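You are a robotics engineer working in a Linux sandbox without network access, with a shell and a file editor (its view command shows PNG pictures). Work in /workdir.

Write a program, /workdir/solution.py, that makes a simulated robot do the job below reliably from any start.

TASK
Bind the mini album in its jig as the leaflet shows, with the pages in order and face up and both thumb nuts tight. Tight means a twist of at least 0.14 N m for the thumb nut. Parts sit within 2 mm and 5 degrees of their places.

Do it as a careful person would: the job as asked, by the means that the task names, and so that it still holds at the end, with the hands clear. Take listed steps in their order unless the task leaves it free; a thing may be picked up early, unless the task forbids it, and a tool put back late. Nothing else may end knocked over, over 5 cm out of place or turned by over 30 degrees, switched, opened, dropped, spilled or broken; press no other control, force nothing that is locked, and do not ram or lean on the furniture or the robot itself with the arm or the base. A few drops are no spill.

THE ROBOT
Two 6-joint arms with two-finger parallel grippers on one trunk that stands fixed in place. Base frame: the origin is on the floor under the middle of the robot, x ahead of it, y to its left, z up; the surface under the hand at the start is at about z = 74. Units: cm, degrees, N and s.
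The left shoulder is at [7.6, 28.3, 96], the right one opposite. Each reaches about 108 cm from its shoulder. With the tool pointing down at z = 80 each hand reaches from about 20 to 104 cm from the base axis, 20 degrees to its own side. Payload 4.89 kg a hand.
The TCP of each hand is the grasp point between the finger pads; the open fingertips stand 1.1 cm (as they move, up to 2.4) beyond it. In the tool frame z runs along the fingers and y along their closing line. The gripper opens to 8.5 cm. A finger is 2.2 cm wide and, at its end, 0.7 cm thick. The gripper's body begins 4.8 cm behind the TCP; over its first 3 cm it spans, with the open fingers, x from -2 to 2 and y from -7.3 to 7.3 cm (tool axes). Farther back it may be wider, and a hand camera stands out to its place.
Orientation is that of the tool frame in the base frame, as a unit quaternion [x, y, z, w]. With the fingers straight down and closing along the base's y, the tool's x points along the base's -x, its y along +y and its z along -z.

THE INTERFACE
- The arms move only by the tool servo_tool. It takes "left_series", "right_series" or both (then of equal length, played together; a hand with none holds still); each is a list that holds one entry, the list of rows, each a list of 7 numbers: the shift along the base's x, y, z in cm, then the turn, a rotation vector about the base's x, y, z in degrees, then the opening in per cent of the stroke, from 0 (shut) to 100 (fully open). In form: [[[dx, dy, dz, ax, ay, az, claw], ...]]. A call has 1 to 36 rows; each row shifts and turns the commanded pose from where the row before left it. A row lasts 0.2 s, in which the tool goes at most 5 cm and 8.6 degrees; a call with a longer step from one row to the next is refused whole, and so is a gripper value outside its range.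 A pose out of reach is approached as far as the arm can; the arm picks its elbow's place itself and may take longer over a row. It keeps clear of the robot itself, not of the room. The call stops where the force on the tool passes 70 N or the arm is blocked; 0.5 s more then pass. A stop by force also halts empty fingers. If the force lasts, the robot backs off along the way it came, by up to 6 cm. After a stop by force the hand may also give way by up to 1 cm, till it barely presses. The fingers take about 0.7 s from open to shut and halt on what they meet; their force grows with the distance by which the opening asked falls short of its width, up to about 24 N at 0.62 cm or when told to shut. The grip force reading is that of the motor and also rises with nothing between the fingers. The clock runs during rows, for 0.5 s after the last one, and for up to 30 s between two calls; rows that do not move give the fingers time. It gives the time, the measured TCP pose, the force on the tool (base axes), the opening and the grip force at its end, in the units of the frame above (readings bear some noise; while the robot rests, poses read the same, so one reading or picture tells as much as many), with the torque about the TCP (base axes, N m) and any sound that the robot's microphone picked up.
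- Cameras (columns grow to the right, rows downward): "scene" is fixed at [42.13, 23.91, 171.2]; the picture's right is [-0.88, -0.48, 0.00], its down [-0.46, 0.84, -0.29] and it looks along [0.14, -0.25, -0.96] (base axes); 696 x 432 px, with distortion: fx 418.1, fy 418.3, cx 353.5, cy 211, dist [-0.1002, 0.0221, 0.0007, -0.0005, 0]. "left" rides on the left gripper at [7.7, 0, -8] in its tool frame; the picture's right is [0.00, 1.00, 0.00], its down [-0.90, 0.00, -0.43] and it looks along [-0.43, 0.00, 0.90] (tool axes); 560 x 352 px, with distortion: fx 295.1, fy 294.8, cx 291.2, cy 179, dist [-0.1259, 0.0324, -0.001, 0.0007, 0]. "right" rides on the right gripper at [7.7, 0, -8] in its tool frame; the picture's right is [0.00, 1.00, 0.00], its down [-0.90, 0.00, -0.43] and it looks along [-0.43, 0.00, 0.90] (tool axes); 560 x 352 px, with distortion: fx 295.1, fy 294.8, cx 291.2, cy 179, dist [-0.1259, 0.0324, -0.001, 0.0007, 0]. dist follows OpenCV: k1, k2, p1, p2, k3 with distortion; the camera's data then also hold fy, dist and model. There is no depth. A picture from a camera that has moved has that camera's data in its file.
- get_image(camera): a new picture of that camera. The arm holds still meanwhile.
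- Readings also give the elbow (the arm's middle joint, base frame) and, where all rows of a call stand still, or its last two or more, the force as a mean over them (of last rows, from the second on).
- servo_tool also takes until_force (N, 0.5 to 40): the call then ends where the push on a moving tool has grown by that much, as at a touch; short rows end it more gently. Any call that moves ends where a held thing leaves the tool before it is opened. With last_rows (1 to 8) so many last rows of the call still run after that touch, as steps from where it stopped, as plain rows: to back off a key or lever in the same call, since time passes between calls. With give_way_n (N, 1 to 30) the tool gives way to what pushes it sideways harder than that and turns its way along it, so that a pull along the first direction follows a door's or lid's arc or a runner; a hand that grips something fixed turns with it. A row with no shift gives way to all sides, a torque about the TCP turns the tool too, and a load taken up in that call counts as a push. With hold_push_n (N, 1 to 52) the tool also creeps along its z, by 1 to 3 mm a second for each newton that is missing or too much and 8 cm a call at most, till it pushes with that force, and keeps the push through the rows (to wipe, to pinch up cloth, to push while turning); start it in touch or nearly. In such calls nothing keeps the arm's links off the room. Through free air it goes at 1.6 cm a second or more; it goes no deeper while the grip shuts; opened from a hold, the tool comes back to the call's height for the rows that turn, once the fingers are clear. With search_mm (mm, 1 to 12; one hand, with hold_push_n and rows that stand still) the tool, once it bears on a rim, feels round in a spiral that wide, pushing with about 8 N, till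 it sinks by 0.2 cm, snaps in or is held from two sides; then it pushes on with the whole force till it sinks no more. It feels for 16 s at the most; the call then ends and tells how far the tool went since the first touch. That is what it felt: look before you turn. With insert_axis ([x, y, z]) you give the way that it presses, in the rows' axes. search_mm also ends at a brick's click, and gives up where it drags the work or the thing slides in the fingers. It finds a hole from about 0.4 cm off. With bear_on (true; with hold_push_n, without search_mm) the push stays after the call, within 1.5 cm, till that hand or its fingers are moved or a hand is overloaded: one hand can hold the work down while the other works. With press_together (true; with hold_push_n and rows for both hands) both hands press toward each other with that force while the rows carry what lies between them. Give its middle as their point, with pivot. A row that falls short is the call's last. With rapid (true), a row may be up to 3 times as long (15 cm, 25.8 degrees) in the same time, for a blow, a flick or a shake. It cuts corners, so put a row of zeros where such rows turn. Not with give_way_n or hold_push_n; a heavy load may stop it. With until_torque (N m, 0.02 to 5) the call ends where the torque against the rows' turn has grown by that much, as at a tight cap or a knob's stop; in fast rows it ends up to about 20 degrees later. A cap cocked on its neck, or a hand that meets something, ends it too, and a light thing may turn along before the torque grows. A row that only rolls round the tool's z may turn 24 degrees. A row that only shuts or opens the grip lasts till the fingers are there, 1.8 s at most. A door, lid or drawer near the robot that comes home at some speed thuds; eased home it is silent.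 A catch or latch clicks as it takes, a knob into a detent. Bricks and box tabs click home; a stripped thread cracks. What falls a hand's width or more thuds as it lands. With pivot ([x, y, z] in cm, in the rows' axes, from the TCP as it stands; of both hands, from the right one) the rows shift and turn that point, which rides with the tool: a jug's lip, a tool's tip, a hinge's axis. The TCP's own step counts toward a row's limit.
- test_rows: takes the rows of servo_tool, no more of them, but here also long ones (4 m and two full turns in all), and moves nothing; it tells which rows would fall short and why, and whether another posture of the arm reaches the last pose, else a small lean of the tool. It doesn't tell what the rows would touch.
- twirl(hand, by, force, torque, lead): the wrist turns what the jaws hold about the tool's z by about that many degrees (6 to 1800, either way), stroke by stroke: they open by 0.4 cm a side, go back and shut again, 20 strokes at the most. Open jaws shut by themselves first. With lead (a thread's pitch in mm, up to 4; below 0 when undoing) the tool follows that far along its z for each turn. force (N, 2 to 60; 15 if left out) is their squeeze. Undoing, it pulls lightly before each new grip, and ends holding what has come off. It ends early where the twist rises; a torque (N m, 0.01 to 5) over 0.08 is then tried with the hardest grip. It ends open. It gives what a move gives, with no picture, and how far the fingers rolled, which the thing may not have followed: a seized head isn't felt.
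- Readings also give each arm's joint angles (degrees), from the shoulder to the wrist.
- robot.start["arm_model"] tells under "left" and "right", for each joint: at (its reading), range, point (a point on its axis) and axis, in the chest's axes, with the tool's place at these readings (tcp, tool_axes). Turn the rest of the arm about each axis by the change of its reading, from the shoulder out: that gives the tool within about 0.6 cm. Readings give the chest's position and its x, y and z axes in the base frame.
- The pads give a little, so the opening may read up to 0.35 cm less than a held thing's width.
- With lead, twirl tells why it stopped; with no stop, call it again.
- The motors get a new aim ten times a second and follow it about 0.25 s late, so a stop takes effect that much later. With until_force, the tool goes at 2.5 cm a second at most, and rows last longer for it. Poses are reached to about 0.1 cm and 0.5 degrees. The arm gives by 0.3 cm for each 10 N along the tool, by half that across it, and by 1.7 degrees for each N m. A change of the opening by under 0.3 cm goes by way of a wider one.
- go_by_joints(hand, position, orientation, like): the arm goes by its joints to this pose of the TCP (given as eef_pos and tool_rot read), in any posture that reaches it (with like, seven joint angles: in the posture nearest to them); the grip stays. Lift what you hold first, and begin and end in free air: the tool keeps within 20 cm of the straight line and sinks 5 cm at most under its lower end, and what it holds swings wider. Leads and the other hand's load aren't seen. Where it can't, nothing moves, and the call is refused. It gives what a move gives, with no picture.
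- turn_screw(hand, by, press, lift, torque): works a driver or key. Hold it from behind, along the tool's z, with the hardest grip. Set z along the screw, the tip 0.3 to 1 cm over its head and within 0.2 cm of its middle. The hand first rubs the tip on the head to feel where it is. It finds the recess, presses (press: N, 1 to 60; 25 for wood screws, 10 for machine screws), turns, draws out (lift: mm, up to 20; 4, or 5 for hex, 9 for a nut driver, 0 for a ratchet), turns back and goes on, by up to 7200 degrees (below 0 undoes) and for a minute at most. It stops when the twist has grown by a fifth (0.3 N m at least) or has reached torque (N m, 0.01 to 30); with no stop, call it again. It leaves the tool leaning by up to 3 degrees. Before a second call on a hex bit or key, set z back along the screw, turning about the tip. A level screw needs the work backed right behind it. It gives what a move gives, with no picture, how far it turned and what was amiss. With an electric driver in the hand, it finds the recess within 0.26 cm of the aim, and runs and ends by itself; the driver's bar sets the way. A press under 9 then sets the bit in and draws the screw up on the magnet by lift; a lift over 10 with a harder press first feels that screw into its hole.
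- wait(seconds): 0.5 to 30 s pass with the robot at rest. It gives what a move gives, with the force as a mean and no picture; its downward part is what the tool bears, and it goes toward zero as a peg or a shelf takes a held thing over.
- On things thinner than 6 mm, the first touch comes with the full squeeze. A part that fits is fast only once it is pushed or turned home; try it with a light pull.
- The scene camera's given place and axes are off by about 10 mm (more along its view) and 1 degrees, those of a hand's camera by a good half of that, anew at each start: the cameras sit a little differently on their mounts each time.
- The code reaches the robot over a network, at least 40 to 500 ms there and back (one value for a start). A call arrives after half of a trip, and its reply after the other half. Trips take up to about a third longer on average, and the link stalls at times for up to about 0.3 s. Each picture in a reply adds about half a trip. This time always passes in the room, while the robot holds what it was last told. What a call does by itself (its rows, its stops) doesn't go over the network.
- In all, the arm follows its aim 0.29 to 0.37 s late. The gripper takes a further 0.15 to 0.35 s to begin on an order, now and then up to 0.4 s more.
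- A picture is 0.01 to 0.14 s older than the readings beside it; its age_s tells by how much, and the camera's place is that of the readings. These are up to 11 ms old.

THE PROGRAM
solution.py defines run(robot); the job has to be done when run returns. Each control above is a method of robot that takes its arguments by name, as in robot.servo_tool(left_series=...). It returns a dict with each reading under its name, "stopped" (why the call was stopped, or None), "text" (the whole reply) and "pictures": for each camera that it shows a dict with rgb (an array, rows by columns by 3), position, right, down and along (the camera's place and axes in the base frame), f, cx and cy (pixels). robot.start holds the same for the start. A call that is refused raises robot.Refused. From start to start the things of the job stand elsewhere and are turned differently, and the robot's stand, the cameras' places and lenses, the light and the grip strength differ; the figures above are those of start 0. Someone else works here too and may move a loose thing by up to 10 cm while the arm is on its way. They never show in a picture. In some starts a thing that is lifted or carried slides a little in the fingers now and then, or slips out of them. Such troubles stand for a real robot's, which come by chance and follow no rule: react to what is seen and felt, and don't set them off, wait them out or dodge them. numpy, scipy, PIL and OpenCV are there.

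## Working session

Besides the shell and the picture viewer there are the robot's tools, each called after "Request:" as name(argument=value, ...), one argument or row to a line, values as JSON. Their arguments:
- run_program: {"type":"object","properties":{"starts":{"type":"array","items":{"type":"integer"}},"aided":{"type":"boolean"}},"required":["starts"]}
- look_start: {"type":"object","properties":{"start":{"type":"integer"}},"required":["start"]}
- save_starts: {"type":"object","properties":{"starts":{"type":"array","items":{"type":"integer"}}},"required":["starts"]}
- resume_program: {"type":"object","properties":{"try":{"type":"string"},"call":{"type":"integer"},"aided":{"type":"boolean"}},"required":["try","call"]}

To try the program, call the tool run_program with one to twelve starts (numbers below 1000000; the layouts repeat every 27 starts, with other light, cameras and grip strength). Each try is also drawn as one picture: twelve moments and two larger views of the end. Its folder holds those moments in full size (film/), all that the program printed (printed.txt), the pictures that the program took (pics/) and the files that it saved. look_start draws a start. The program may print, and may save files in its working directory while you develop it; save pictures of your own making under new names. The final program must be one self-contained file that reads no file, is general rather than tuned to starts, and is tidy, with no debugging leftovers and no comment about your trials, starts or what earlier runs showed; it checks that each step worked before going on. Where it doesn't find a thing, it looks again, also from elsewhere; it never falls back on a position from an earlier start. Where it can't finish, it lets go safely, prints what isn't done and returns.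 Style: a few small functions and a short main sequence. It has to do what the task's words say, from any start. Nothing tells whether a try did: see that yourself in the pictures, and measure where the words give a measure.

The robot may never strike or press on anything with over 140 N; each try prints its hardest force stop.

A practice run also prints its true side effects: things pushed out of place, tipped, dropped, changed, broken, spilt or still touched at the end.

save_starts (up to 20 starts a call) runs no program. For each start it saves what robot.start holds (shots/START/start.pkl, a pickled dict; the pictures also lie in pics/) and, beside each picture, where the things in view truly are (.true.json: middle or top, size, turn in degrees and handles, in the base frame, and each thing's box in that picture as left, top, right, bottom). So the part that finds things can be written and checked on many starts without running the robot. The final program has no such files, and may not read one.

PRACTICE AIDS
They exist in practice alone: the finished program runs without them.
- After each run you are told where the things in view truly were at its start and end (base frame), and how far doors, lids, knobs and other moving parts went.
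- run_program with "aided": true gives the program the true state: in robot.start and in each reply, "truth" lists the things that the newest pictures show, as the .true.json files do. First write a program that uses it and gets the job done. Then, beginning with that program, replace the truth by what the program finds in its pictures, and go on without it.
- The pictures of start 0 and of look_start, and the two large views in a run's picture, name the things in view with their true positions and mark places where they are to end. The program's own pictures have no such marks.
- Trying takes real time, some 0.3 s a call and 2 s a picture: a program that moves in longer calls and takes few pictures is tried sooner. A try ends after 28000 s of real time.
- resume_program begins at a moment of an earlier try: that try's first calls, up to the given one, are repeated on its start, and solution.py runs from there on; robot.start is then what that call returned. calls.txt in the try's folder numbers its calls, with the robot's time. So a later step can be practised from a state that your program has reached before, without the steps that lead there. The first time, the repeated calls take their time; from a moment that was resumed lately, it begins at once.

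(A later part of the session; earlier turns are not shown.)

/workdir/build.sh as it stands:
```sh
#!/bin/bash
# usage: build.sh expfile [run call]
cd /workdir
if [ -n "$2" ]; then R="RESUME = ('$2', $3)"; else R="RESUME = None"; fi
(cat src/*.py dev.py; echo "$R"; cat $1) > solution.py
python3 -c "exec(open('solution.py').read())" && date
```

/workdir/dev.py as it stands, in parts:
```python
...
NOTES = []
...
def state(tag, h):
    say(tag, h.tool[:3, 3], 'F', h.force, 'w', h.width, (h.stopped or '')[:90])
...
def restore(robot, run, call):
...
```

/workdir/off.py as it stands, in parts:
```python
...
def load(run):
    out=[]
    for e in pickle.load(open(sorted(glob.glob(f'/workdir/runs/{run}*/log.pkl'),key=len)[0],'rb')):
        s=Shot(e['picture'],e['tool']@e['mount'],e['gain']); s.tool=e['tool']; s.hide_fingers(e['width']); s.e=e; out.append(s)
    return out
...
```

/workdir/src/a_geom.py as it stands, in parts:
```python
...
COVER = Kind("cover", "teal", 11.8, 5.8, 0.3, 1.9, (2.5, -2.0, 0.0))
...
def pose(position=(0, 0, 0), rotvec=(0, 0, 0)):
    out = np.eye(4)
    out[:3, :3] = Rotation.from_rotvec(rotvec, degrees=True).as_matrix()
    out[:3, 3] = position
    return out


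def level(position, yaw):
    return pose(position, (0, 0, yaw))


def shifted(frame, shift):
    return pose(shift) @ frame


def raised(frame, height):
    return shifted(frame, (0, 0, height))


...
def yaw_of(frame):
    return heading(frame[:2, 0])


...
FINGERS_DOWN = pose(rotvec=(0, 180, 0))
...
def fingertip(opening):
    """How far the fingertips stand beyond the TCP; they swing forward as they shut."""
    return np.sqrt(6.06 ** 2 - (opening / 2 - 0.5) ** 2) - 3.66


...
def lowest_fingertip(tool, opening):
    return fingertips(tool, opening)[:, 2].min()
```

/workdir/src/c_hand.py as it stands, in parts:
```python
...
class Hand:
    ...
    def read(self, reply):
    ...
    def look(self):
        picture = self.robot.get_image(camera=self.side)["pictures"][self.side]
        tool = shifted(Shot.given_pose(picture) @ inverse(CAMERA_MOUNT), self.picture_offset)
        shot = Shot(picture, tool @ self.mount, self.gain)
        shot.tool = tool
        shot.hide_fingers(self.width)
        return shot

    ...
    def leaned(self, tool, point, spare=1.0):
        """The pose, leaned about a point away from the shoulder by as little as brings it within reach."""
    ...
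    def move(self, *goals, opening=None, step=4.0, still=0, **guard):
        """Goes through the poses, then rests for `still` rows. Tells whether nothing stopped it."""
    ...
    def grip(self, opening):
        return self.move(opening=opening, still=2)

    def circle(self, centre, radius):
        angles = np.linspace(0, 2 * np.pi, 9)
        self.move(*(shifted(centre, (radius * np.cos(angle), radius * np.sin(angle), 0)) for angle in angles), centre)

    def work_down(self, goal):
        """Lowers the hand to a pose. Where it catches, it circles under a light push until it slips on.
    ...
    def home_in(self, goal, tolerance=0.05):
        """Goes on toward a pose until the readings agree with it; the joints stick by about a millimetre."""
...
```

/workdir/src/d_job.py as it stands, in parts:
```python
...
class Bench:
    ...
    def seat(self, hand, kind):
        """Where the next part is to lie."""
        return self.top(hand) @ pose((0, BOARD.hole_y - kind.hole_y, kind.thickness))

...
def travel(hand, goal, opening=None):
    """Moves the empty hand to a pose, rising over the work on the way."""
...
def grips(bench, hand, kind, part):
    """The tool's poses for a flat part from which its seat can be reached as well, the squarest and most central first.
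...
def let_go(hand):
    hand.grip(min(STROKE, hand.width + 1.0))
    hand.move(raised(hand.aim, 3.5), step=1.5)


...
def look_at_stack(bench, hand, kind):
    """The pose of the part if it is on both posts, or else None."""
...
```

```bash
cd /workdir && cat src/a_geom.py; cat dev.py; cat full.py; ls; cat pm.py
```

```text
"""Binds the mini album: threads pages, spacers and cover on the posts, then tightens both thumb nuts.

Poses are 4x4 matrices in the base frame (cm). A flat part has its origin in the middle of its top
face, x along its length, y toward its holes and z up. A nut has its origin in the middle of its top.
"""
from dataclasses import dataclass
from itertools import product

import cv2
import numpy as np
from scipy.ndimage import gaussian_filter1d, map_coordinates
from scipy.optimize import least_squares, minimize
from scipy.spatial.transform import Rotation


@dataclass(frozen=True)
class Kind:
    """The shape and look of a part; `picture` is a patch of other colour (half length, from y, to y)."""
    name: str
    colour: str
    length: float
    width: float
    thickness: float
    hole_y: float = 0.0
    picture: tuple = ()
    picture_height: float = 0.0
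    ground: str = ""


PHOTO = (4.3, -2.15, 0.6)
BOARD = Kind("back board", "teal", 11.8, 5.8, 0.3, 1.9, ground="wood")
RED = Kind("red page", "red", 11.2, 5.2, 0.2, 1.85, PHOTO, 0.25)
YELLOW = Kind("yellow page", "yellow", 11.2, 5.2, 0.2, 1.85, PHOTO, 0.25)
BLUE = Kind("blue page", "blue", 11.2, 5.2, 0.2, 1.85, PHOTO, 0.25)
PINK = Kind("pink page", "pink", 11.2, 5.2, 0.2, 1.85)
COVER = Kind("cover", "teal", 11.8, 5.8, 0.3, 1.9, (2.5, -2.0, 0.0))
SPACER = Kind("spacer strip", "dark", 11.2, 1.5, 0.3)
EDGEWISE = Kind("spacer strip on its edge", "dark", 11.2, 0.6, 1.4)
NUT = Kind("thumb nut", "brass", 2.2, 2.2, 1.4)
LEAFLET_ORDER = (RED, SPACER, YELLOW, SPACER, BLUE, SPACER, PINK, COVER)

HOLE_X, HOLE_RADIUS = 3.8, 0.3
POST_HEIGHT = 2.9       # above the back board
TABLE_Z = 74.0
REST_HEIGHT = 1.2       # of the ribs and of the jig's plate, above the table
JIG_BOXES = (           # plate, corner blocks and posts in the back board's frame: |x| from, to, y from, to, top
    (0, 8.5, -5.0, 5.0, -0.3), (4.3, 6.7, 1.7, 3.7, 0.2), (4.3, 6.7, -3.7, -1.7, 0.2), (3.5, 4.1, 1.6, 2.2, POST_HEIGHT))


# ---------------------------------------------------------------- geometry

def pose(position=(0, 0, 0), rotvec=(0, 0, 0)):
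    out = np.eye(4)
    out[:3, :3] = Rotation.from_rotvec(rotvec, degrees=True).as_matrix()
    out[:3, 3] = position
    return out


def level(position, yaw):
    return pose(position, (0, 0, yaw))


def shifted(frame, shift):
    return pose(shift) @ frame


def raised(frame, height):
    return shifted(frame, (0, 0, height))


def turned(frame, rotvec, point):
    """The frame turned about a point; the rotation vector is in base axes."""
    return pose(point) @ pose(rotvec=rotvec) @ pose(-np.asarray(point)) @ frame


def apply(frame, points):
    return np.asarray(points, float) @ frame[:3, :3].T + frame[:3, 3]


def inverse(frame):
    return np.linalg.inv(frame)


def rotvec_of(frame):
    return Rotation.from_matrix(frame[:3, :3]).as_rotvec(degrees=True)


def heading(direction):
    return np.degrees(np.arctan2(direction[1], direction[0]))


def yaw_of(frame):
    return heading(frame[:2, 0])


def tilt_of(frame):
    return np.degrees(np.arccos(min(1.0, abs(frame[2, 2]))))


def apart(a, b):
    """The level distance between two poses."""
    return np.linalg.norm(a[:2, 3] - b[:2, 3])


def holes(kind):
    return np.array([[-HOLE_X, kind.hole_y, 0], [HOLE_X, kind.hole_y, 0]])


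FINGERS_DOWN = pose(rotvec=(0, 180, 0))
CAMERA_MOUNT = pose((7.7, 0, -8), (0, -25.5, 0)) @ pose(rotvec=(0, 0, 90))


def fingertip(opening):
    """How far the fingertips stand beyond the TCP; they swing forward as they shut."""
    return np.sqrt(6.06 ** 2 - (opening / 2 - 0.5) ** 2) - 3.66


def fingertips(tool, opening, play=0.0):
    """Points on the ends of both fingers, and on a margin round their outer sides."""
    return apply(tool, [(x, side * (opening / 2 + y), fingertip(opening)) for side in (-1, 1)
                        for x in np.linspace(-1.1 - play, 1.1 + play, 11) for y in np.linspace(0, 0.7 + play, 5)])


def lowest_fingertip(tool, opening):
    return fingertips(tool, opening)[:, 2].min()


# ---- development only
import pickle as _pk, time as _time, traceback as _tb
np.set_printoptions(precision=2, suppress=True, linewidth=200)
LOG = []; TRUTH = [None]
_look = Hand.look
def _look2(self):
    s = _look(self)
    import sys
    LOG.append(dict(who=sys._getframe(1).f_code.co_name, side=self.side, picture=s.picture, tool=s.tool, mount=self.mount, gain=self.gain, width=self.width, truth=TRUTH[0]))
    return s
Hand.look = _look2
def P(f):
    return '[%.2f %.2f %.2f | %.1f t%.1f]' % (*f[:3, 3], yaw_of(f), tilt_of(f))
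def V(f):
    return '%s %s' % (f[:3, 3], rotvec_of(f))
NOTES = []
def say(*w): NOTES.append(' '.join(map(str, w)))
def state(tag, h):
    say(tag, h.tool[:3, 3], 'F', h.force, 'w', h.width, (h.stopped or '')[:90])
def save():
    _pk.dump(LOG, open('log.pkl', 'wb')); open('notes.txt', 'w').write('\n'.join(NOTES) + '\n')
def note(*w):
    say(*w)

    if LOG: LOG[-1].setdefault('notes', []).append(' '.join(map(str, w)))

CALLS = [0]
SNAPS = {}
class Counted:
    def __init__(self, robot): self._r = robot; self.start = robot.start; self.Refused = robot.Refused
    def __getattr__(self, name):
        f = getattr(self._r, name)
        def call(**kw):
            CALLS[0] += 1
            r = f(**kw); TRUTH[0] = r.get('truth') or TRUTH[0]
            return r
        return call
def mark(bench, label):
    for o in bench.overviews: o.masks = {}
    ix = {h: i for i, h in enumerate(bench.hands)}
    d = dict(hands=[{k: v for k, v in vars(h).items() if k != 'robot'} for h in bench.hands],
             board={ix[h]: b for h, b in bench.board.items()}, busy=ix.get(bench.busy),
             stack=[k.name for k in bench.stack], seen={k.name: list(v) for k, v in bench.seen.items()},
             rest={k: v for k, v in vars(bench).items() if k not in ('robot', 'hands', 'board', 'busy', 'stack', 'seen', 'overviews')},
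             over=[(o.picture, o.tool, o.camera, o.gain, o.hidden) for o in bench.overviews])
    SNAPS[CALLS[0]] = _pk.dumps(d)
    say('MARK', CALLS[0], label)
def restore(robot, run, call):
    d = _pk.loads(_pk.load(open(f'/workdir/runs/{run}/snaps.pkl', 'rb'))[call])
    CALLS[0] = call
    kinds = {k.name: k for k in (*LEAFLET_ORDER, NUT, BOARD)}
    bench = Bench.__new__(Bench); bench.robot = robot; bench.hands = []
    for v in d['hands']:
        h = Hand.__new__(Hand); vars(h).update(v); h.robot = robot; bench.hands.append(h)
    bench.board = {bench.hands[i]: b for i, b in d['board'].items()}
    bench.busy = None if d['busy'] is None else bench.hands[d['busy']]
    bench.stack = [kinds[n] for n in d['stack']]; bench.seen = {kinds[n]: v for n, v in d['seen'].items()}
    vars(bench).update(d['rest']); bench.overviews = []
    for pic, tool, cam, gain, hid in d['over']:
        o = Shot(pic, cam, gain); o.tool = tool; o.hidden = hid; bench.overviews.append(o)
    return bench
real_run = run
def _marked(f, label):
    def g(bench, *a):
        mark(bench, '%s %s t=%.0f cpu=%.0f' % (label, getattr(a[0], 'name', a[0]), max(h.reply.get('t', 0) for h in bench.hands), _time.process_time()))
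        return f(bench, *a)
    return g
add_to_stack, fasten = _marked(add_to_stack, 'add'), _marked(fasten, 'fasten')
def go_on(bench):
    for kind in LEAFLET_ORDER[len(bench.stack):]: add_to_stack(bench, kind)
    hands = [fasten(bench, post) for post in (0, 1)[len(bench.nuts_on):]]
    clear_away(bench)
def run(robot):
    try: main(Counted(robot))
    except Exception: print(_tb.format_exc())
    finally:
        save(); _pk.dump(SNAPS, open('snaps.pkl', 'wb'))

def main(robot):
    if RESUME: go_on(restore(robot, *RESUME))
    else: real_run(robot)
base.py
build.sh
clean_v1.py
dev.py
dsum.py
ed.py
exp1.py
exp10.py
exp11.py
exp12.py
exp2.py
exp3.py
exp4.py
exp5.py
exp6.py
exp7.py
exp8.py
exp9.py
fs.py
full.py
mont.py
my
off.py
offp.py
p1.py
p2.py
pics
pm.py
rolls.py
runs
shots
solution.py
src
src_old1
src_old2
src_old3
src_old4
src_old5
src_old6
stackshots.pkl
start0
strip.py
sum.py
t1.py
t10.py
t11.py
t12.py
t2.py
t3.py
t4.py
t5.py
t6.py
t7.py
t8.py
t9.py
t_reach.py
truth.pkl
vis0.py
import sys,cv2,numpy as np,glob
# pm.py out run names... [crop x0,y0,x1,y1] 
out,run=sys.argv[1:3]; names=[a for a in sys.argv[3:] if ',' not in a and not a.startswith('k')]; crop=[a for a in sys.argv[3:] if ',' in a]
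k=float(([a[1:] for a in sys.argv[3:] if a.startswith('k')] or [1])[0])
ims=[]
for n in names:
    r=run
    if ':' in n: r,n=n.split(':')
    im=cv2.imread(glob.glob(f'/workdir/runs/{r}/pics/{int(n):03d}_*.png')[0])
    if crop: x0,y0,x1,y1=map(int,crop[0].split(',')); im=im[y0:y1,x0:x1]
    im=cv2.resize(im,None,fx=k,fy=k,interpolation=cv2.INTER_CUBIC); cv2.putText(im,n,(3,14),0,0.5,(0,255,255),1); ims.append(im)
c=max(1,1700//ims[0].shape[1])
while len(ims)%c: ims.append(ims[0]*0)
cv2.imwrite(f'/workdir/my/{out}.png',np.vstack([np.hstack(ims[i:i+c]) for i in range(0,len(ims),c)]))
```

```bash
cd /workdir && ls runs/046*/ runs/046*/pics | head -40; cat runs/046*/printed.txt | head -60; grep -n -i "cover" -A14 runs/037_start45/notes.txt | sed -n 1,90p | cut -c1-150
```

```text
runs/046_start45/:
calls.txt
film
film.png
log.pkl
notes.txt
pics
printed.txt
snaps.pkl
solution.py

runs/046_start45/pics:
248_right.json
248_right.png
250_right.json
250_right.png
257_right.json
257_right.png
265_right.json
265_right.png
273_right.json
273_right.png
True scan 0.2 0.82
x fine cover [0.24 0.18] 0.88
work_down 0.04 [87.93 -1.98 80.12] F [ 0.5 -1.1  0.1] w 0.0 
x wiggle [87.93 -1.98 80.03] F [-0.1  0.   0.8] w 0.0 stopped in row 3 (right hand): the force on the tool cha
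x wiggled [88.05 -2.05 80.03] F [ 0.7 -2.2  4.1] w 0.0 
scan 0.2 0.84
x fine cover [0.25 0.19] 0.83
work_down -0.02 [87.92 -2.03 80.06] F [0.3 0.4 0. ] w 0.0 
x wiggle [87.92 -2.03 80.01] F [-0.3  0.   1.5] w 0.0 stopped in row 3 (right hand): the force on the tool cha
x wiggled [88.01 -2.04 79.99] F [ 1.4 -1.8  4.2] w 0.0 
scan 0.15 0.81
x fine cover [0.21 0.14] 0.88
work_down 0.02 [87.96 -1.97 80.1 ] F [ 0.1  0.2 -0.4] w 0.01 
x wiggle [87.96 -1.96 80.01] F [0.5 0.1 1.1] w 0.01 stopped in row 3 (right hand): the force on the tool chang
x wiggled [88.04 -2.04 79.99] F [ 2.2 -0.3  2.1] w 0.01 
scan 0.25 0.84
stack [0.   0.04 0.12] [ 1.    0.76 -0.42] 0.85 0.86
[([77.2, 77.8], 2), ([75.2, 78.4], 0)]
[([77.2, 77.7], 1), ([75.2, 78.4], 0)]
[([77.2, 77.7], 1), ([75.2, 78.4], 0)]
[([77.2, 77.7], 1), ([75.2, 78.4], 0)]
8:cover [84.10 -22.48 75.40 | -95.0 t0.0]
9-thumb nut [95.86 -1.75 75.40 | 0.0 t0.0] [91.86 27.25 75.40 | 0.0 t0.0] [75.35 -10.23 75.40 | 0.0 t0.0]
10-MARK 43 add red page t=67 cpu=12
11-look red page [74.85 -21.92 75.46 | -93.4 t0.0] 0.97 1.0
12-lean 0.0 -0.0 0 0.6
13-above [ 0.06  0.06 -0.04] [ 74.91 -21.86  78.44] F [ 0.2  0.5 -0.9] w 6.53 
14-grip [ 74.9  -21.85  76.84] F [ 0.06 -0.13  0.12] w 5.18 
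15-carried [86.26 -1.85 81.18] F [ 0.6 -0.7 -0.4] w 5.18 
16-held [0.04 0.02 0.05] [0.18 0.17 0.37] 0.92 [0.11 0.02 1.33] 5.18
17-gap 0.56 0.3 2.5
18-work_down 1.38 [86.15 -1.83 79.02] F [-0.1  0.4  0.3] w 5.18 stopped in row 8 (right hand): the force on the tool changed by as much as was asked; 
19-work_down -0.01 [86.17 -1.88 77.63] F [ 0.4  0.1 -1.3] w 5.18 
20-scan 0.1 0.95
21-MARK 63 add spacer strip t=102 cpu=12
22-look spacer strip [100.92 21.89 75.47 | -92.2 t0.0] 0.92 0.95
--
88:MARK 196 add cover t=325 cpu=14
89:look cover [83.84 -22.50 75.56 | -93.4 t0.0] 1.0 0.93
90-lean 0.0 0.0 0 0.7
91-above [-0.07  0.03 -0.06] [ 83.77 -22.47  78.4 ] F [ 0.  -0.3  0.4] w 7.15 
92-grip [ 83.78 -22.45  76.77] F [-0.38 -0.06  1.14] w 5.83 
93-carried [85.86 -1.92 80.99] F [ 0.6 -0.3  0.3] w 5.83 
94-held [ 0.04 -0.09  0.01] [-0.07  0.17 -0.01] 0.94 [0.09 0.02 1.2 ] 5.83
95-gap 0.45 0.1 2.7
96-work_down 0.01 [86.08 -1.86 79.21] F [ 0.5 -0.5 -0.4] w 5.83 
97-scan -0.3 0.73
98-stack [-0.05  0.03 -0.39] [ 6.27  0.53 -0.47] 1.0 0.87
99-MARK 213 fasten 0 t=354 cpu=15
100-look thumb nut [96.02 -2.19 75.42 | 0.0 t0.0] 1.0 0.87
101-hole 0.007
102-above [-0.05 -0.   -0.  ] [94.59 -2.81 79.59] F [ 0.1  0.1 -0.1] w 3.56 
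103-grip [95.34 -2.44 77.01] F [-0.06  0.13  0.36] w 2.2 
```

```bash
cd /workdir; python3 - <<'E'
import json
d=json.load(open('shots/18/pics/000_scene.true.json')) if False else None
import glob
f=sorted(glob.glob('shots/18/**/*.true.json',recursive=True))
print(f)
d=json.load(open(f[-1] if 'scene' in f[-1] else f[0]))
for t in (d if isinstance(d,list) else d.get('things',d)): print(t)
E
```

```text
['shots/18/pics/000_left.true.json', 'shots/18/pics/000_right.true.json', 'shots/18/pics/000_scene.true.json']
{'name': 'album page', 'centre': [74.9, -22.0, 75.4], 'size': [11.2, 5.2, 0.5], 'yaw': -94.0, 'tilt': 0, 'foot_top_z': [75.2, 75.7], 'box': [435, 282, 495, 323]}
{'name': 'spacer strip', 'centre': [100.9, 21.8, 75.3], 'size': [11.2, 1.5, 0.2], 'yaw': -92.0, 'tilt': 0, 'foot_top_z': [75.2, 75.4], 'box': [255, 136, 306, 154]}
{'name': 'album page', 'centre': [93.6, 22.1, 75.4], 'size': [11.2, 5.2, 0.5], 'yaw': -92.0, 'tilt': 0, 'foot_top_z': [75.2, 75.7], 'box': [243, 159, 299, 192]}
{'name': 'spacer strip', 'centre': [92.3, -23.0, 75.3], 'size': [11.2, 1.5, 0.2], 'yaw': -94.0, 'tilt': 0, 'foot_top_z': [75.2, 75.4], 'box': [454, 210, 508, 230]}
{'name': 'album page', 'centre': [76.8, 22.8, 75.4], 'size': [11.2, 5.2, 0.5], 'yaw': -92.0, 'tilt': 0, 'foot_top_z': [75.2, 75.7], 'box': [218, 232, 278, 269]}
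{'name': 'spacer strip', 'centre': [97.6, -23.4, 75.3], 'size': [11.2, 1.5, 0.2], 'yaw': -94.0, 'tilt': 0, 'foot_top_z': [75.2, 75.4], 'box': [460, 187, 513, 206]}
{'name': 'album page', 'centre': [85.2, 22.4, 75.3], 'size': [11.2, 5.2, 0.2], 'yaw': -92.0, 'tilt': 0, 'foot_top_z': [75.2, 75.4], 'box': [231, 194, 289, 229]}
{'name': 'album cover', 'centre': [83.8, -22.5, 75.3], 'size': [11.8, 5.8, 0.3], 'yaw': -94.0, 'tilt': 0, 'foot_top_z': [75.2, 75.5], 'box': [442, 239, 505, 280]}
{'name': 'thumb nut', 'centre': [75.3, -10.2, 74.7], 'size': [2.2, 2.2, 1.4], 'yaw': 107.0, 'tilt': 0, 'foot_top_z': [74.0, 75.4], 'box': [401, 283, 413, 295]}
{'name': 'thumb nut', 'centre': [96.1, -2.2, 74.7], 'size': [2.2, 2.2, 1.4], 'yaw': -17.0, 'tilt': 0, 'foot_top_z': [74.0, 75.4], 'box': [381, 180, 391, 192]}
{'name': 'ribbed rest', 'centre': [85.8, -22.6, 74.6], 'size': [12.4, 30.0, 1.2], 'yaw': -94.0, 'tilt': 0, 'foot_top_z': [74.0, 75.2], 'box': [429, 178, 516, 332]}
{'name': 'album back board', 'centre': [86.1, -2.0, 76.8], 'size': [11.8, 5.8, 3.2], 'yaw': -90.0, 'tilt': 0, 'foot_top_z': [75.2, 78.4], 'box': [345, 211, 407, 249]}
{'name': 'ribbed rest', 'centre': [88.1, 22.3, 74.6], 'size': [12.4, 30.0, 1.2], 'yaw': -92.0, 'tilt': 0, 'foot_top_z': [74.0, 75.2], 'box': [215, 133, 311, 276]}
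```

```bash
cd /workdir && sed -n 188,212p runs/036_start45/calls.txt | cut -c1-170; python3 - <<'E'
import pickle
L=pickle.load(open('runs/046_start45/log.pkl','rb'))
for t in L[-1]['truth']: print(t['name'],t['centre'],t['yaw'],t['tilt'],t['foot_top_z'])
E
python3 pm.py a 046_start45 248 273 200,60,400,220 k4
```

```text
188 322.7 s servo_tool
189 324.7 s servo_tool
190 325.9 s servo_tool
191 327.5 s servo_tool
192 329.9 s servo_tool
193 331.1 s servo_tool
194 333.7 s servo_tool
195 333.8 s get_image
196 335.1 s servo_tool
197 336.3 s servo_tool
198 337.5 s servo_tool
199 338.6 s servo_tool
200 339.8 s servo_tool
201 341.0 s servo_tool
202 342.4 s servo_tool
203 345.2 s servo_tool
204 346.6 s servo_tool
205 348.1 s servo_tool
206 349.5 s servo_tool
207 353.1 s servo_tool
208 353.2 s get_image
209 354.9 s servo_tool
210 355.0 s get_image
211 356.5 s servo_tool
212 356.6 s get_image
album page [86.2, -2.0, 75.7] -90.0 0 [75.5, 76.0]
album page [86.2, -2.0, 76.2] -90.0 0 [76.0, 76.5]
album page [86.2, -2.0, 76.7] -90.0 0 [76.5, 77.0]
album cover [86.2, -2.0, 77.5] -91.0 1 [77.2, 77.7]
thumb nut [75.3, -10.2, 74.7] 107.0 0 [74.0, 75.4]
thumb nut [96.1, -2.2, 74.7] -17.0 0 [74.0, 75.4]
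album back board [86.1, -2.0, 76.8] -90.0 0 [75.2, 78.4]
ribbed rest [85.8, -22.6, 74.6] -94.0 0 [74.0, 75.2]
ribbed rest [88.1, 22.3, 74.6] -92.0 0 [74.0, 75.2]
leaflet [122.7, -9.4, 87.1] -91.0 0 [73.8, 100.3]
```

View /workdir/my/a.png

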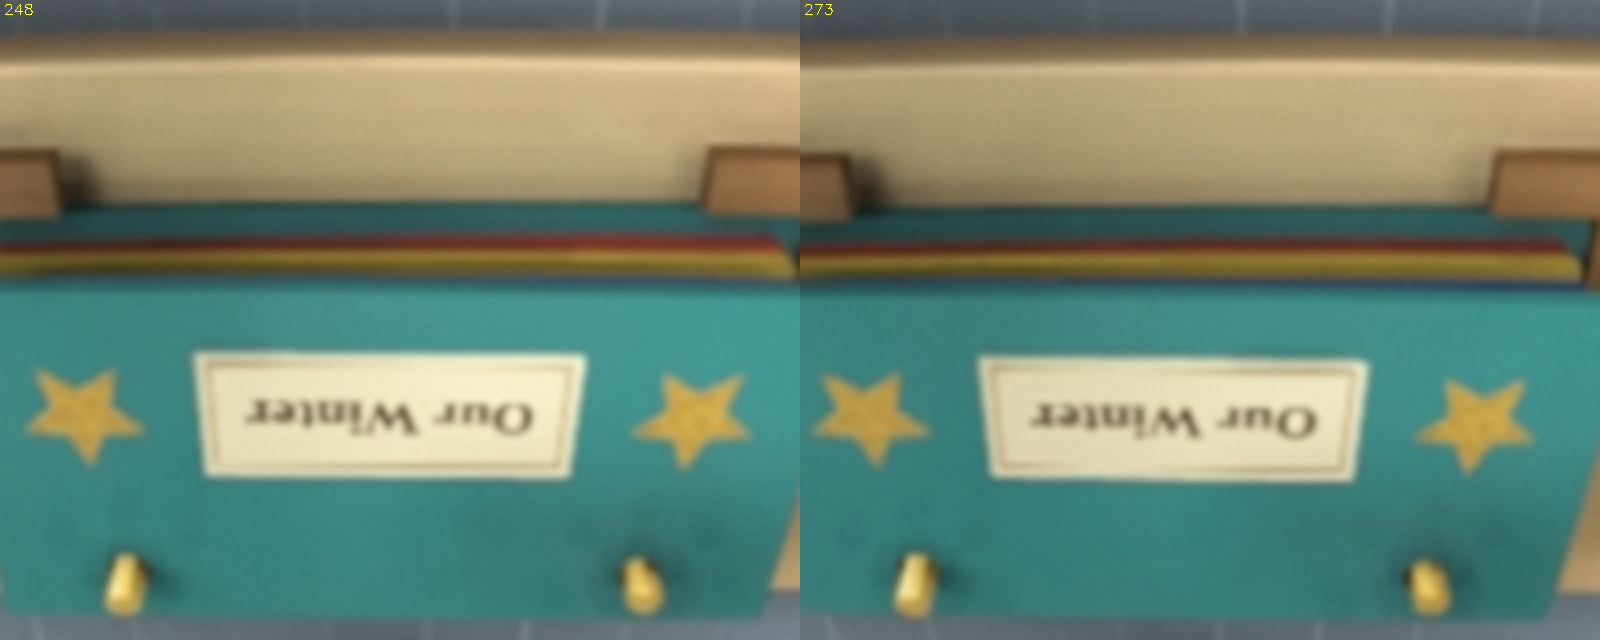

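```bash
cd /workdir && python3 - <<'E'
import glob,re,collections
c=collections.Counter(); ex=[]
for f in glob.glob('runs/03[0-5]_*/notes.txt'):
    L=open(f).read().split('\n'); kind=''
    seq=[]
    for l in L:
        if l.startswith('MARK'): kind=' '.join(l.split()[3:5])
        if l.startswith('work_down'):
            seq.append(float(l.split()[1]))
        elif seq:
            c[(kind.split(' t=')[0],len(seq))]+=1
            if len(seq)>2: ex.append((kind,seq))
            seq=[]
for k in sorted(c): print(k,c[k])
for e in ex[:25]: print(e)
E
```

```text
('', 1) 3
('', 2) 1
('', 4) 1
('', 5) 9
('blue page', 1) 6
('blue page', 2) 2
('blue page', 5) 1
('cover', 1) 5
('pink page', 1) 5
('pink page', 3) 1
('red page', 1) 17
('red page', 2) 29
('red page', 3) 11
('red page', 4) 1
('red page', 5) 3
('spacer strip', 1) 11
('spacer strip', 2) 21
('spacer strip', 3) 3
('spacer strip', 4) 2
('spacer strip', 5) 7
('yellow page', 1) 8
('yellow page', 2) 3
('yellow page', 3) 2
('yellow page', 5) 1
('red page', [2.81, 1.83, -0.01])
('spacer strip', [2.19, 1.57, 1.09, 0.09])
('', [2.66, 2.66, 2.65, 0.01])
('red page', [1.36, 1.38, 0.01])
('spacer strip', [1.08, 1.0, 1.0, 1.0, 1.02])
('', [2.62, 2.6, 2.62, 2.62, 2.59])
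('', [2.56, 2.58, 2.57, 2.55, 2.55])
('spacer strip', [2.77, 2.52, 0.01])
('red page', [1.5, 1.38, 0.01])
('red page', [2.29, 1.47, 0.07])
('', [2.56, 2.57, 2.59, 2.56, 2.58])
('', [2.56, 2.58, 2.59, 2.57, 2.54])
('spacer strip', [1.33, 1.32, 1.3, 1.23, 1.24])
('spacer strip', [2.43, 1.43, 0.66, 0.17])
('', [2.61, 2.61, 2.61, 2.61, 2.61])
('', [2.54, 2.54, 2.59, 2.56, -0.01])
('spacer strip', [2.25, 1.34, 0.01])
('red page', [2.38, 1.46, 0.05])
('red page', [2.0, 1.75, -0.06])
('red page', [2.52, 1.54, 0.11])
('red page', [2.43, 2.38, 0.15])
('yellow page', [1.48, 0.49, 0.04])
('red page', [2.64, 2.22, 1.67, 0.45, -0.02])
('yellow page', [1.15, 0.7, 0.03])
('yellow page', [2.42, 1.91, 1.86, 1.82, -0.05])
```

```bash
cd /workdir && cat > exp13.py <<'E'
def tr(tag, hand):
    hand.look()
    print(tag, [(t['centre'], t['foot_top_z'], t['yaw'], t['tilt']) for t in TRUTH[0] if t['name'] in ('album cover', 'album back board')])
def main(robot):
    bench = restore(robot, '037_start45', 196)
    for h in bench.hands:
        h.read(robot.start); h.aim, h.opening = h.tool, h.width
    bench.busy = hand = bench.hands[0]
    spine = bench.seat(hand, COVER) @ pose((0, COVER.hole_y, 0))
    for push, r in ((0.15, 0.2), (0.3, 0.3), (0.5, 0.4)):
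        place = spine
        tool = level(place[:3, 3], yaw_of(place) + 90) @ FINGERS_DOWN @ pose((0, 0, -fingertip(0)))
        tool = hand.leaned(raised(tool, 4.0), place[:3, 3] + (0, 0, 4.0))
        travel(hand, tool, 0.0)
        hand.work_down(raised(tool, place[2, 3] + 0.1 - lowest_fingertip(tool, 0)))
        hand.move(raised(hand.aim, -0.5), step=0.25, until_force=3)
        c = raised(hand.aim, -push)
        for d in ((r,0,0),(-r,0,0),(0,0,0),(0,r,0),(0,-r,0),(0,0,0)):
            hand.move(shifted(c, d), step=0.08)
            state('s %s' % (d,), hand)
        hand.move(tool, step=1.5)
        look_at_stack(bench, hand, COVER)
        tr(push, hand)
    print('\n'.join(n[:90] for n in NOTES))
E
./build.sh exp13.py
```

```text
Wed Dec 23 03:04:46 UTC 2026
```

Request:
resume_program(
  try="036_start45",
  call=208,
  aided=true,
)

```text
start 45: the program ran to its end; ended at 419 s after 39 calls; force stops 0; side effects: none; picture: runs/047_start45/film.png
truly, at the start (base frame, cm): album page middle [74.9, -22.0, 75.4], turned -94.0 degrees; spacer strip middle [100.9, 21.8, 75.3], turned -92.0 degrees; album page middle [93.6, 22.1, 75.4], turned -92.0 degrees; spacer strip middle [92.3, -23.0, 75.3], turned -94.0 degrees; album page middle [76.8, 22.8, 75.4], turned -92.0 degrees; spacer strip middle [97.6, -23.4, 75.3], turned -94.0 degrees; album page middle [85.2, 22.4, 75.3], turned -92.0 degrees; album cover middle [83.8, -22.5, 75.3], turned -94.0 degrees; thumb nut middle [75.3, -10.2, 74.7], turned 107.0 degrees; thumb nut middle [96.1, -2.2, 74.7], turned -17.0 degrees; clock tower middle [76.7, -69.0, 76.0], turned -90.0 degrees
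truly, at the end (base frame, cm): album page middle [86.2, -2.0, 75.7], turned -90.0 degrees; album page middle [86.2, -2.0, 76.2], turned -90.0 degrees; album page middle [86.3, -2.0, 76.7], turned -90.0 degrees; album cover middle [86.2, -2.0, 77.5], turned -91.0 degrees; thumb nut middle [75.3, -10.2, 74.7], turned 107.0 degrees; thumb nut middle [96.1, -2.2, 74.7], turned -17.0 degrees; album back board middle [86.1, -2.1, 76.8], turned -90.0 degrees; ribbed rest middle [85.8, -22.6, 74.6], turned -94.0 degrees; ribbed rest middle [88.1, 22.3, 74.6], turned -92.0 degrees; leaflet middle [122.7, -9.4, 87.1], turned -91.0 degrees
0.15 [([86.1, -2.0, 77.5], [77.2, 77.8], -91.0, 2), ([86.1, -2.0, 76.8], [75.2, 78.4], -90.0, 0)]
0.3 [([86.1, -2.0, 77.5], [77.2, 77.7], -91.0, 1), ([86.1, -2.0, 76.8], [75.2, 78.4], -90.0, 0)]
0.5 [([86.2, -2.0, 77.5], [77.2, 77.8], -91.0, 2), ([86.1, -2.1, 76.8], [75.2, 78.4], -90.0, 0)]
work_down 0.01 [87.94 -2.02 80.09] F [-0.4 -1.   0.2] w 0.0 
s (0.2, 0, 0) [88.06 -2.04 80.  ] F [-2.2  0.1  3.8] w 0.0 
s (-0.2, 0, 0) [87.82 -2.07 80.02] F [1.6 0.3 3.8] w 0.0 
s (0, 0, 0) [87.86 -2.05 80.01] F [-1.2 -2.5  4.3] w 0.0 
s (0, 0.2, 0) [87.96 -1.9  80.02] F [-0.8 -0.8  2.4] w 0.0 
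s (0, -0.2, 0) [87.87 -2.14 80.  ] F [-1.6  3.   3.7] w 0.0 
s (0, 0, 0) [87.91 -2.1  80.  ] F [-0.7 -1.5  2.6] w 0.0 
scan 0.2 0.81
x fine cover [0.23 0.18] 0.85
work_down -0.02 [87.91 -2.11 80.06] F [-0.5  0.   0.1] w 0.02 
s (0.3, 0, 0) [88.13 -2.09 79.99] F [-2.8  0.1  6.1] w 0.02 
s (-0.3, 0, 0) [87.82 -2.13 79.99] F [ 3.7 -0.5  5.4] w 0.02 
s (0, 0, 0) [87.85 -2.11 79.98] F [-2.1 -2.   6.3] w 0.02 
s (0, 0.3, 0) [88.   -1.87 80.01] F [ 0.6 -2.3  3.8] w 0.02 
s (0, -0.3, 0) [87.93 -2.24 80.  ] F [-0.5  3.   4.6] w 0.02 
s (0, 0, 0) [87.94 -2.2  79.99] F [-0.4 -2.7  5.5] w 0.02 
scan 0.15 0.8
x fine cover [0.2 0.1] 0.81
work_down -0.04 [87.87 -2.05 80.04] F [ 0.3 -0.9 -0.7] w 0.0 
s (0.4, 0, 0) [88.2  -2.   79.97] F [-5.3 -0.5  9.3] w 0.0 
s (-0.4, 0, 0) [87.74 -2.1  80.01] F [ 4.1 -0.2  6.7] w 0.0 
s (0, 0, 0) [87.83 -2.06 79.95] F [-4.5 -0.2  9.7] w 0.0 
s (0, 0.4, 0) [87.96 -1.84 79.96] F [-2.  -5.2  9. ] w 0.0 
s (0, -0.4, 0) [87.95 -2.13 79.99] F [-0.7  5.7  9.8] w 0.0 
s (0, 0, 0) [87.95 -2.13 79.99] F [-2.4 -3.   8.7] w 0.0 
scan 0.25 0.81
stack [0.03 0.03 0.16] [ 2.12  0.36 -0.64] 0.87 0.84
```

```bash
cd /workdir && cat > exp14.py <<'E'
def tr(tag, hand):
    hand.look()
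    print(tag, [(t['centre'], t['foot_top_z'], t['yaw'], t['tilt']) for t in TRUTH[0] if t['name'] in ('album cover', 'album back board')])
def main(robot):
    bench = restore(robot, '037_start45', 196)
    for h in bench.hands:
        h.read(robot.start); h.aim, h.opening = h.tool, h.width
    bench.busy = hand = bench.hands[0]
    part = look_at_stack(bench, hand, COVER)
    seat = bench.seat(hand, COVER)
    tool = next(grips(bench, hand, COVER, seat))[0]
    travel(hand, raised(tool, 2), COVER.width + 1.3)
    hand.home_in(raised(tool, 2))
    hand.move(raised(tool, 0.1), step=0.5, until_force=3)
    hand.home_in(raised(tool, 0.1))
    state('down', hand)
    hand.grip(COVER.width - 0.8)
    state('grip', hand); tr('grip', hand)
    hand.move(raised(hand.aim, 0.3), step=0.25)
    state('up', hand); tr('up', hand)
    for r in (0.15, 0.25):
        hand.move(raised(hand.aim, -0.9), step=0.25, until_force=4)
        state('push', hand); tr('push', hand)
        hand.circle(raised(hand.aim, -0.15), r)
        state('circle', hand); tr('circle', hand)
    let_go(hand)
    look_at_stack(bench, hand, COVER); tr('end', hand)
    print('\n'.join(n[:90] for n in NOTES))
E
./build.sh exp14.py
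```

```text
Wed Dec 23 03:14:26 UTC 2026
```

Request:
resume_program(
  try="036_start45",
  call=208,
  aided=true,
)

```text
start 45: the program ran to its end; ended at 393 s after 31 calls; force stops 0; side effects: none; picture: runs/048_start45/film.png
truly, at the start (base frame, cm): album page middle [74.9, -22.0, 75.4], turned -94.0 degrees; spacer strip middle [100.9, 21.8, 75.3], turned -92.0 degrees; album page middle [93.6, 22.1, 75.4], turned -92.0 degrees; spacer strip middle [92.3, -23.0, 75.3], turned -94.0 degrees; album page middle [76.8, 22.8, 75.4], turned -92.0 degrees; spacer strip middle [97.6, -23.4, 75.3], turned -94.0 degrees; album page middle [85.2, 22.4, 75.3], turned -92.0 degrees; album cover middle [83.8, -22.5, 75.3], turned -94.0 degrees; thumb nut middle [75.3, -10.2, 74.7], turned 107.0 degrees; thumb nut middle [96.1, -2.2, 74.7], turned -17.0 degrees; clock tower middle [76.7, -69.0, 76.0], turned -90.0 degrees
truly, at the end (base frame, cm): album page middle [86.2, -2.0, 75.7], turned -90.0 degrees; album page middle [86.2, -2.0, 76.2], turned -90.0 degrees; album cover middle [86.1, -2.0, 77.4], turned -91.0 degrees; thumb nut middle [75.3, -10.2, 74.7], turned 107.0 degrees; thumb nut middle [96.1, -2.2, 74.7], turned -17.0 degrees; album back board middle [86.1, -2.0, 76.8], turned -90.0 degrees; ribbed rest middle [85.8, -22.6, 74.6], turned -94.0 degrees; ribbed rest middle [88.1, 22.3, 74.6], turned -92.0 degrees; leaflet middle [122.7, -9.4, 87.1], turned -91.0 degrees
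grip [([86.2, -2.0, 77.5], [77.2, 77.8], -91.0, 2), ([86.1, -2.0, 76.8], [75.2, 78.4], -90.0, 0)]
up [([86.2, -2.0, 77.8], [77.5, 78.0], -91.0, 2), ([86.1, -2.0, 76.8], [75.2, 78.4], -90.0, 0)]
push [([86.1, -2.0, 77.4], [77.2, 77.7], -91.0, 2), ([86.1, -2.0, 76.8], [75.2, 78.4], -90.0, 0)]
circle [([86.2, -2.0, 77.4], [77.2, 77.6], -91.0, 2), ([86.1, -2.0, 76.8], [75.2, 78.4], -90.0, 0)]
push [([86.1, -2.0, 77.4], [77.2, 77.7], -91.0, 2), ([86.1, -2.0, 76.8], [75.2, 78.4], -90.0, 0)]
circle [([86.1, -2.1, 77.4], [77.2, 77.7], -91.0, 2), ([86.1, -2.0, 76.8], [75.2, 78.4], -90.0, 0)]
end [([86.1, -2.0, 77.4], [77.2, 77.5], -91.0, 0), ([86.1, -2.0, 76.8], [75.2, 78.4], -90.0, 0)]
scan 0.2 0.82
x fine cover [0.24 0.18] 0.88
down [86.16 -1.99 78.82] F [-0.3  0.1  0.1] w 7.12 
grip [86.16 -1.98 78.83] F [0.01 0.11 0.35] w 5.86 
up [86.15 -1.98 79.11] F [-0.3  0.6 -0.1] w 5.86 
push [86.13 -1.97 78.75] F [-0.3  0.   0.7] w 5.86 stopped in row 4 (right hand): the forc
circle [86.15 -2.04 78.73] F [0.  0.4 3.2] w 5.86 
push [86.14 -2.04 78.74] F [ 0.4  0.5 -0.4] w 5.86 stopped in row 3 (right hand): the forc
circle [86.13 -2.06 78.74] F [ 1.5 -0.9  3.7] w 5.86 
scan 0.03 0.81
x fine cover [0.05 0.05] 0.81
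```

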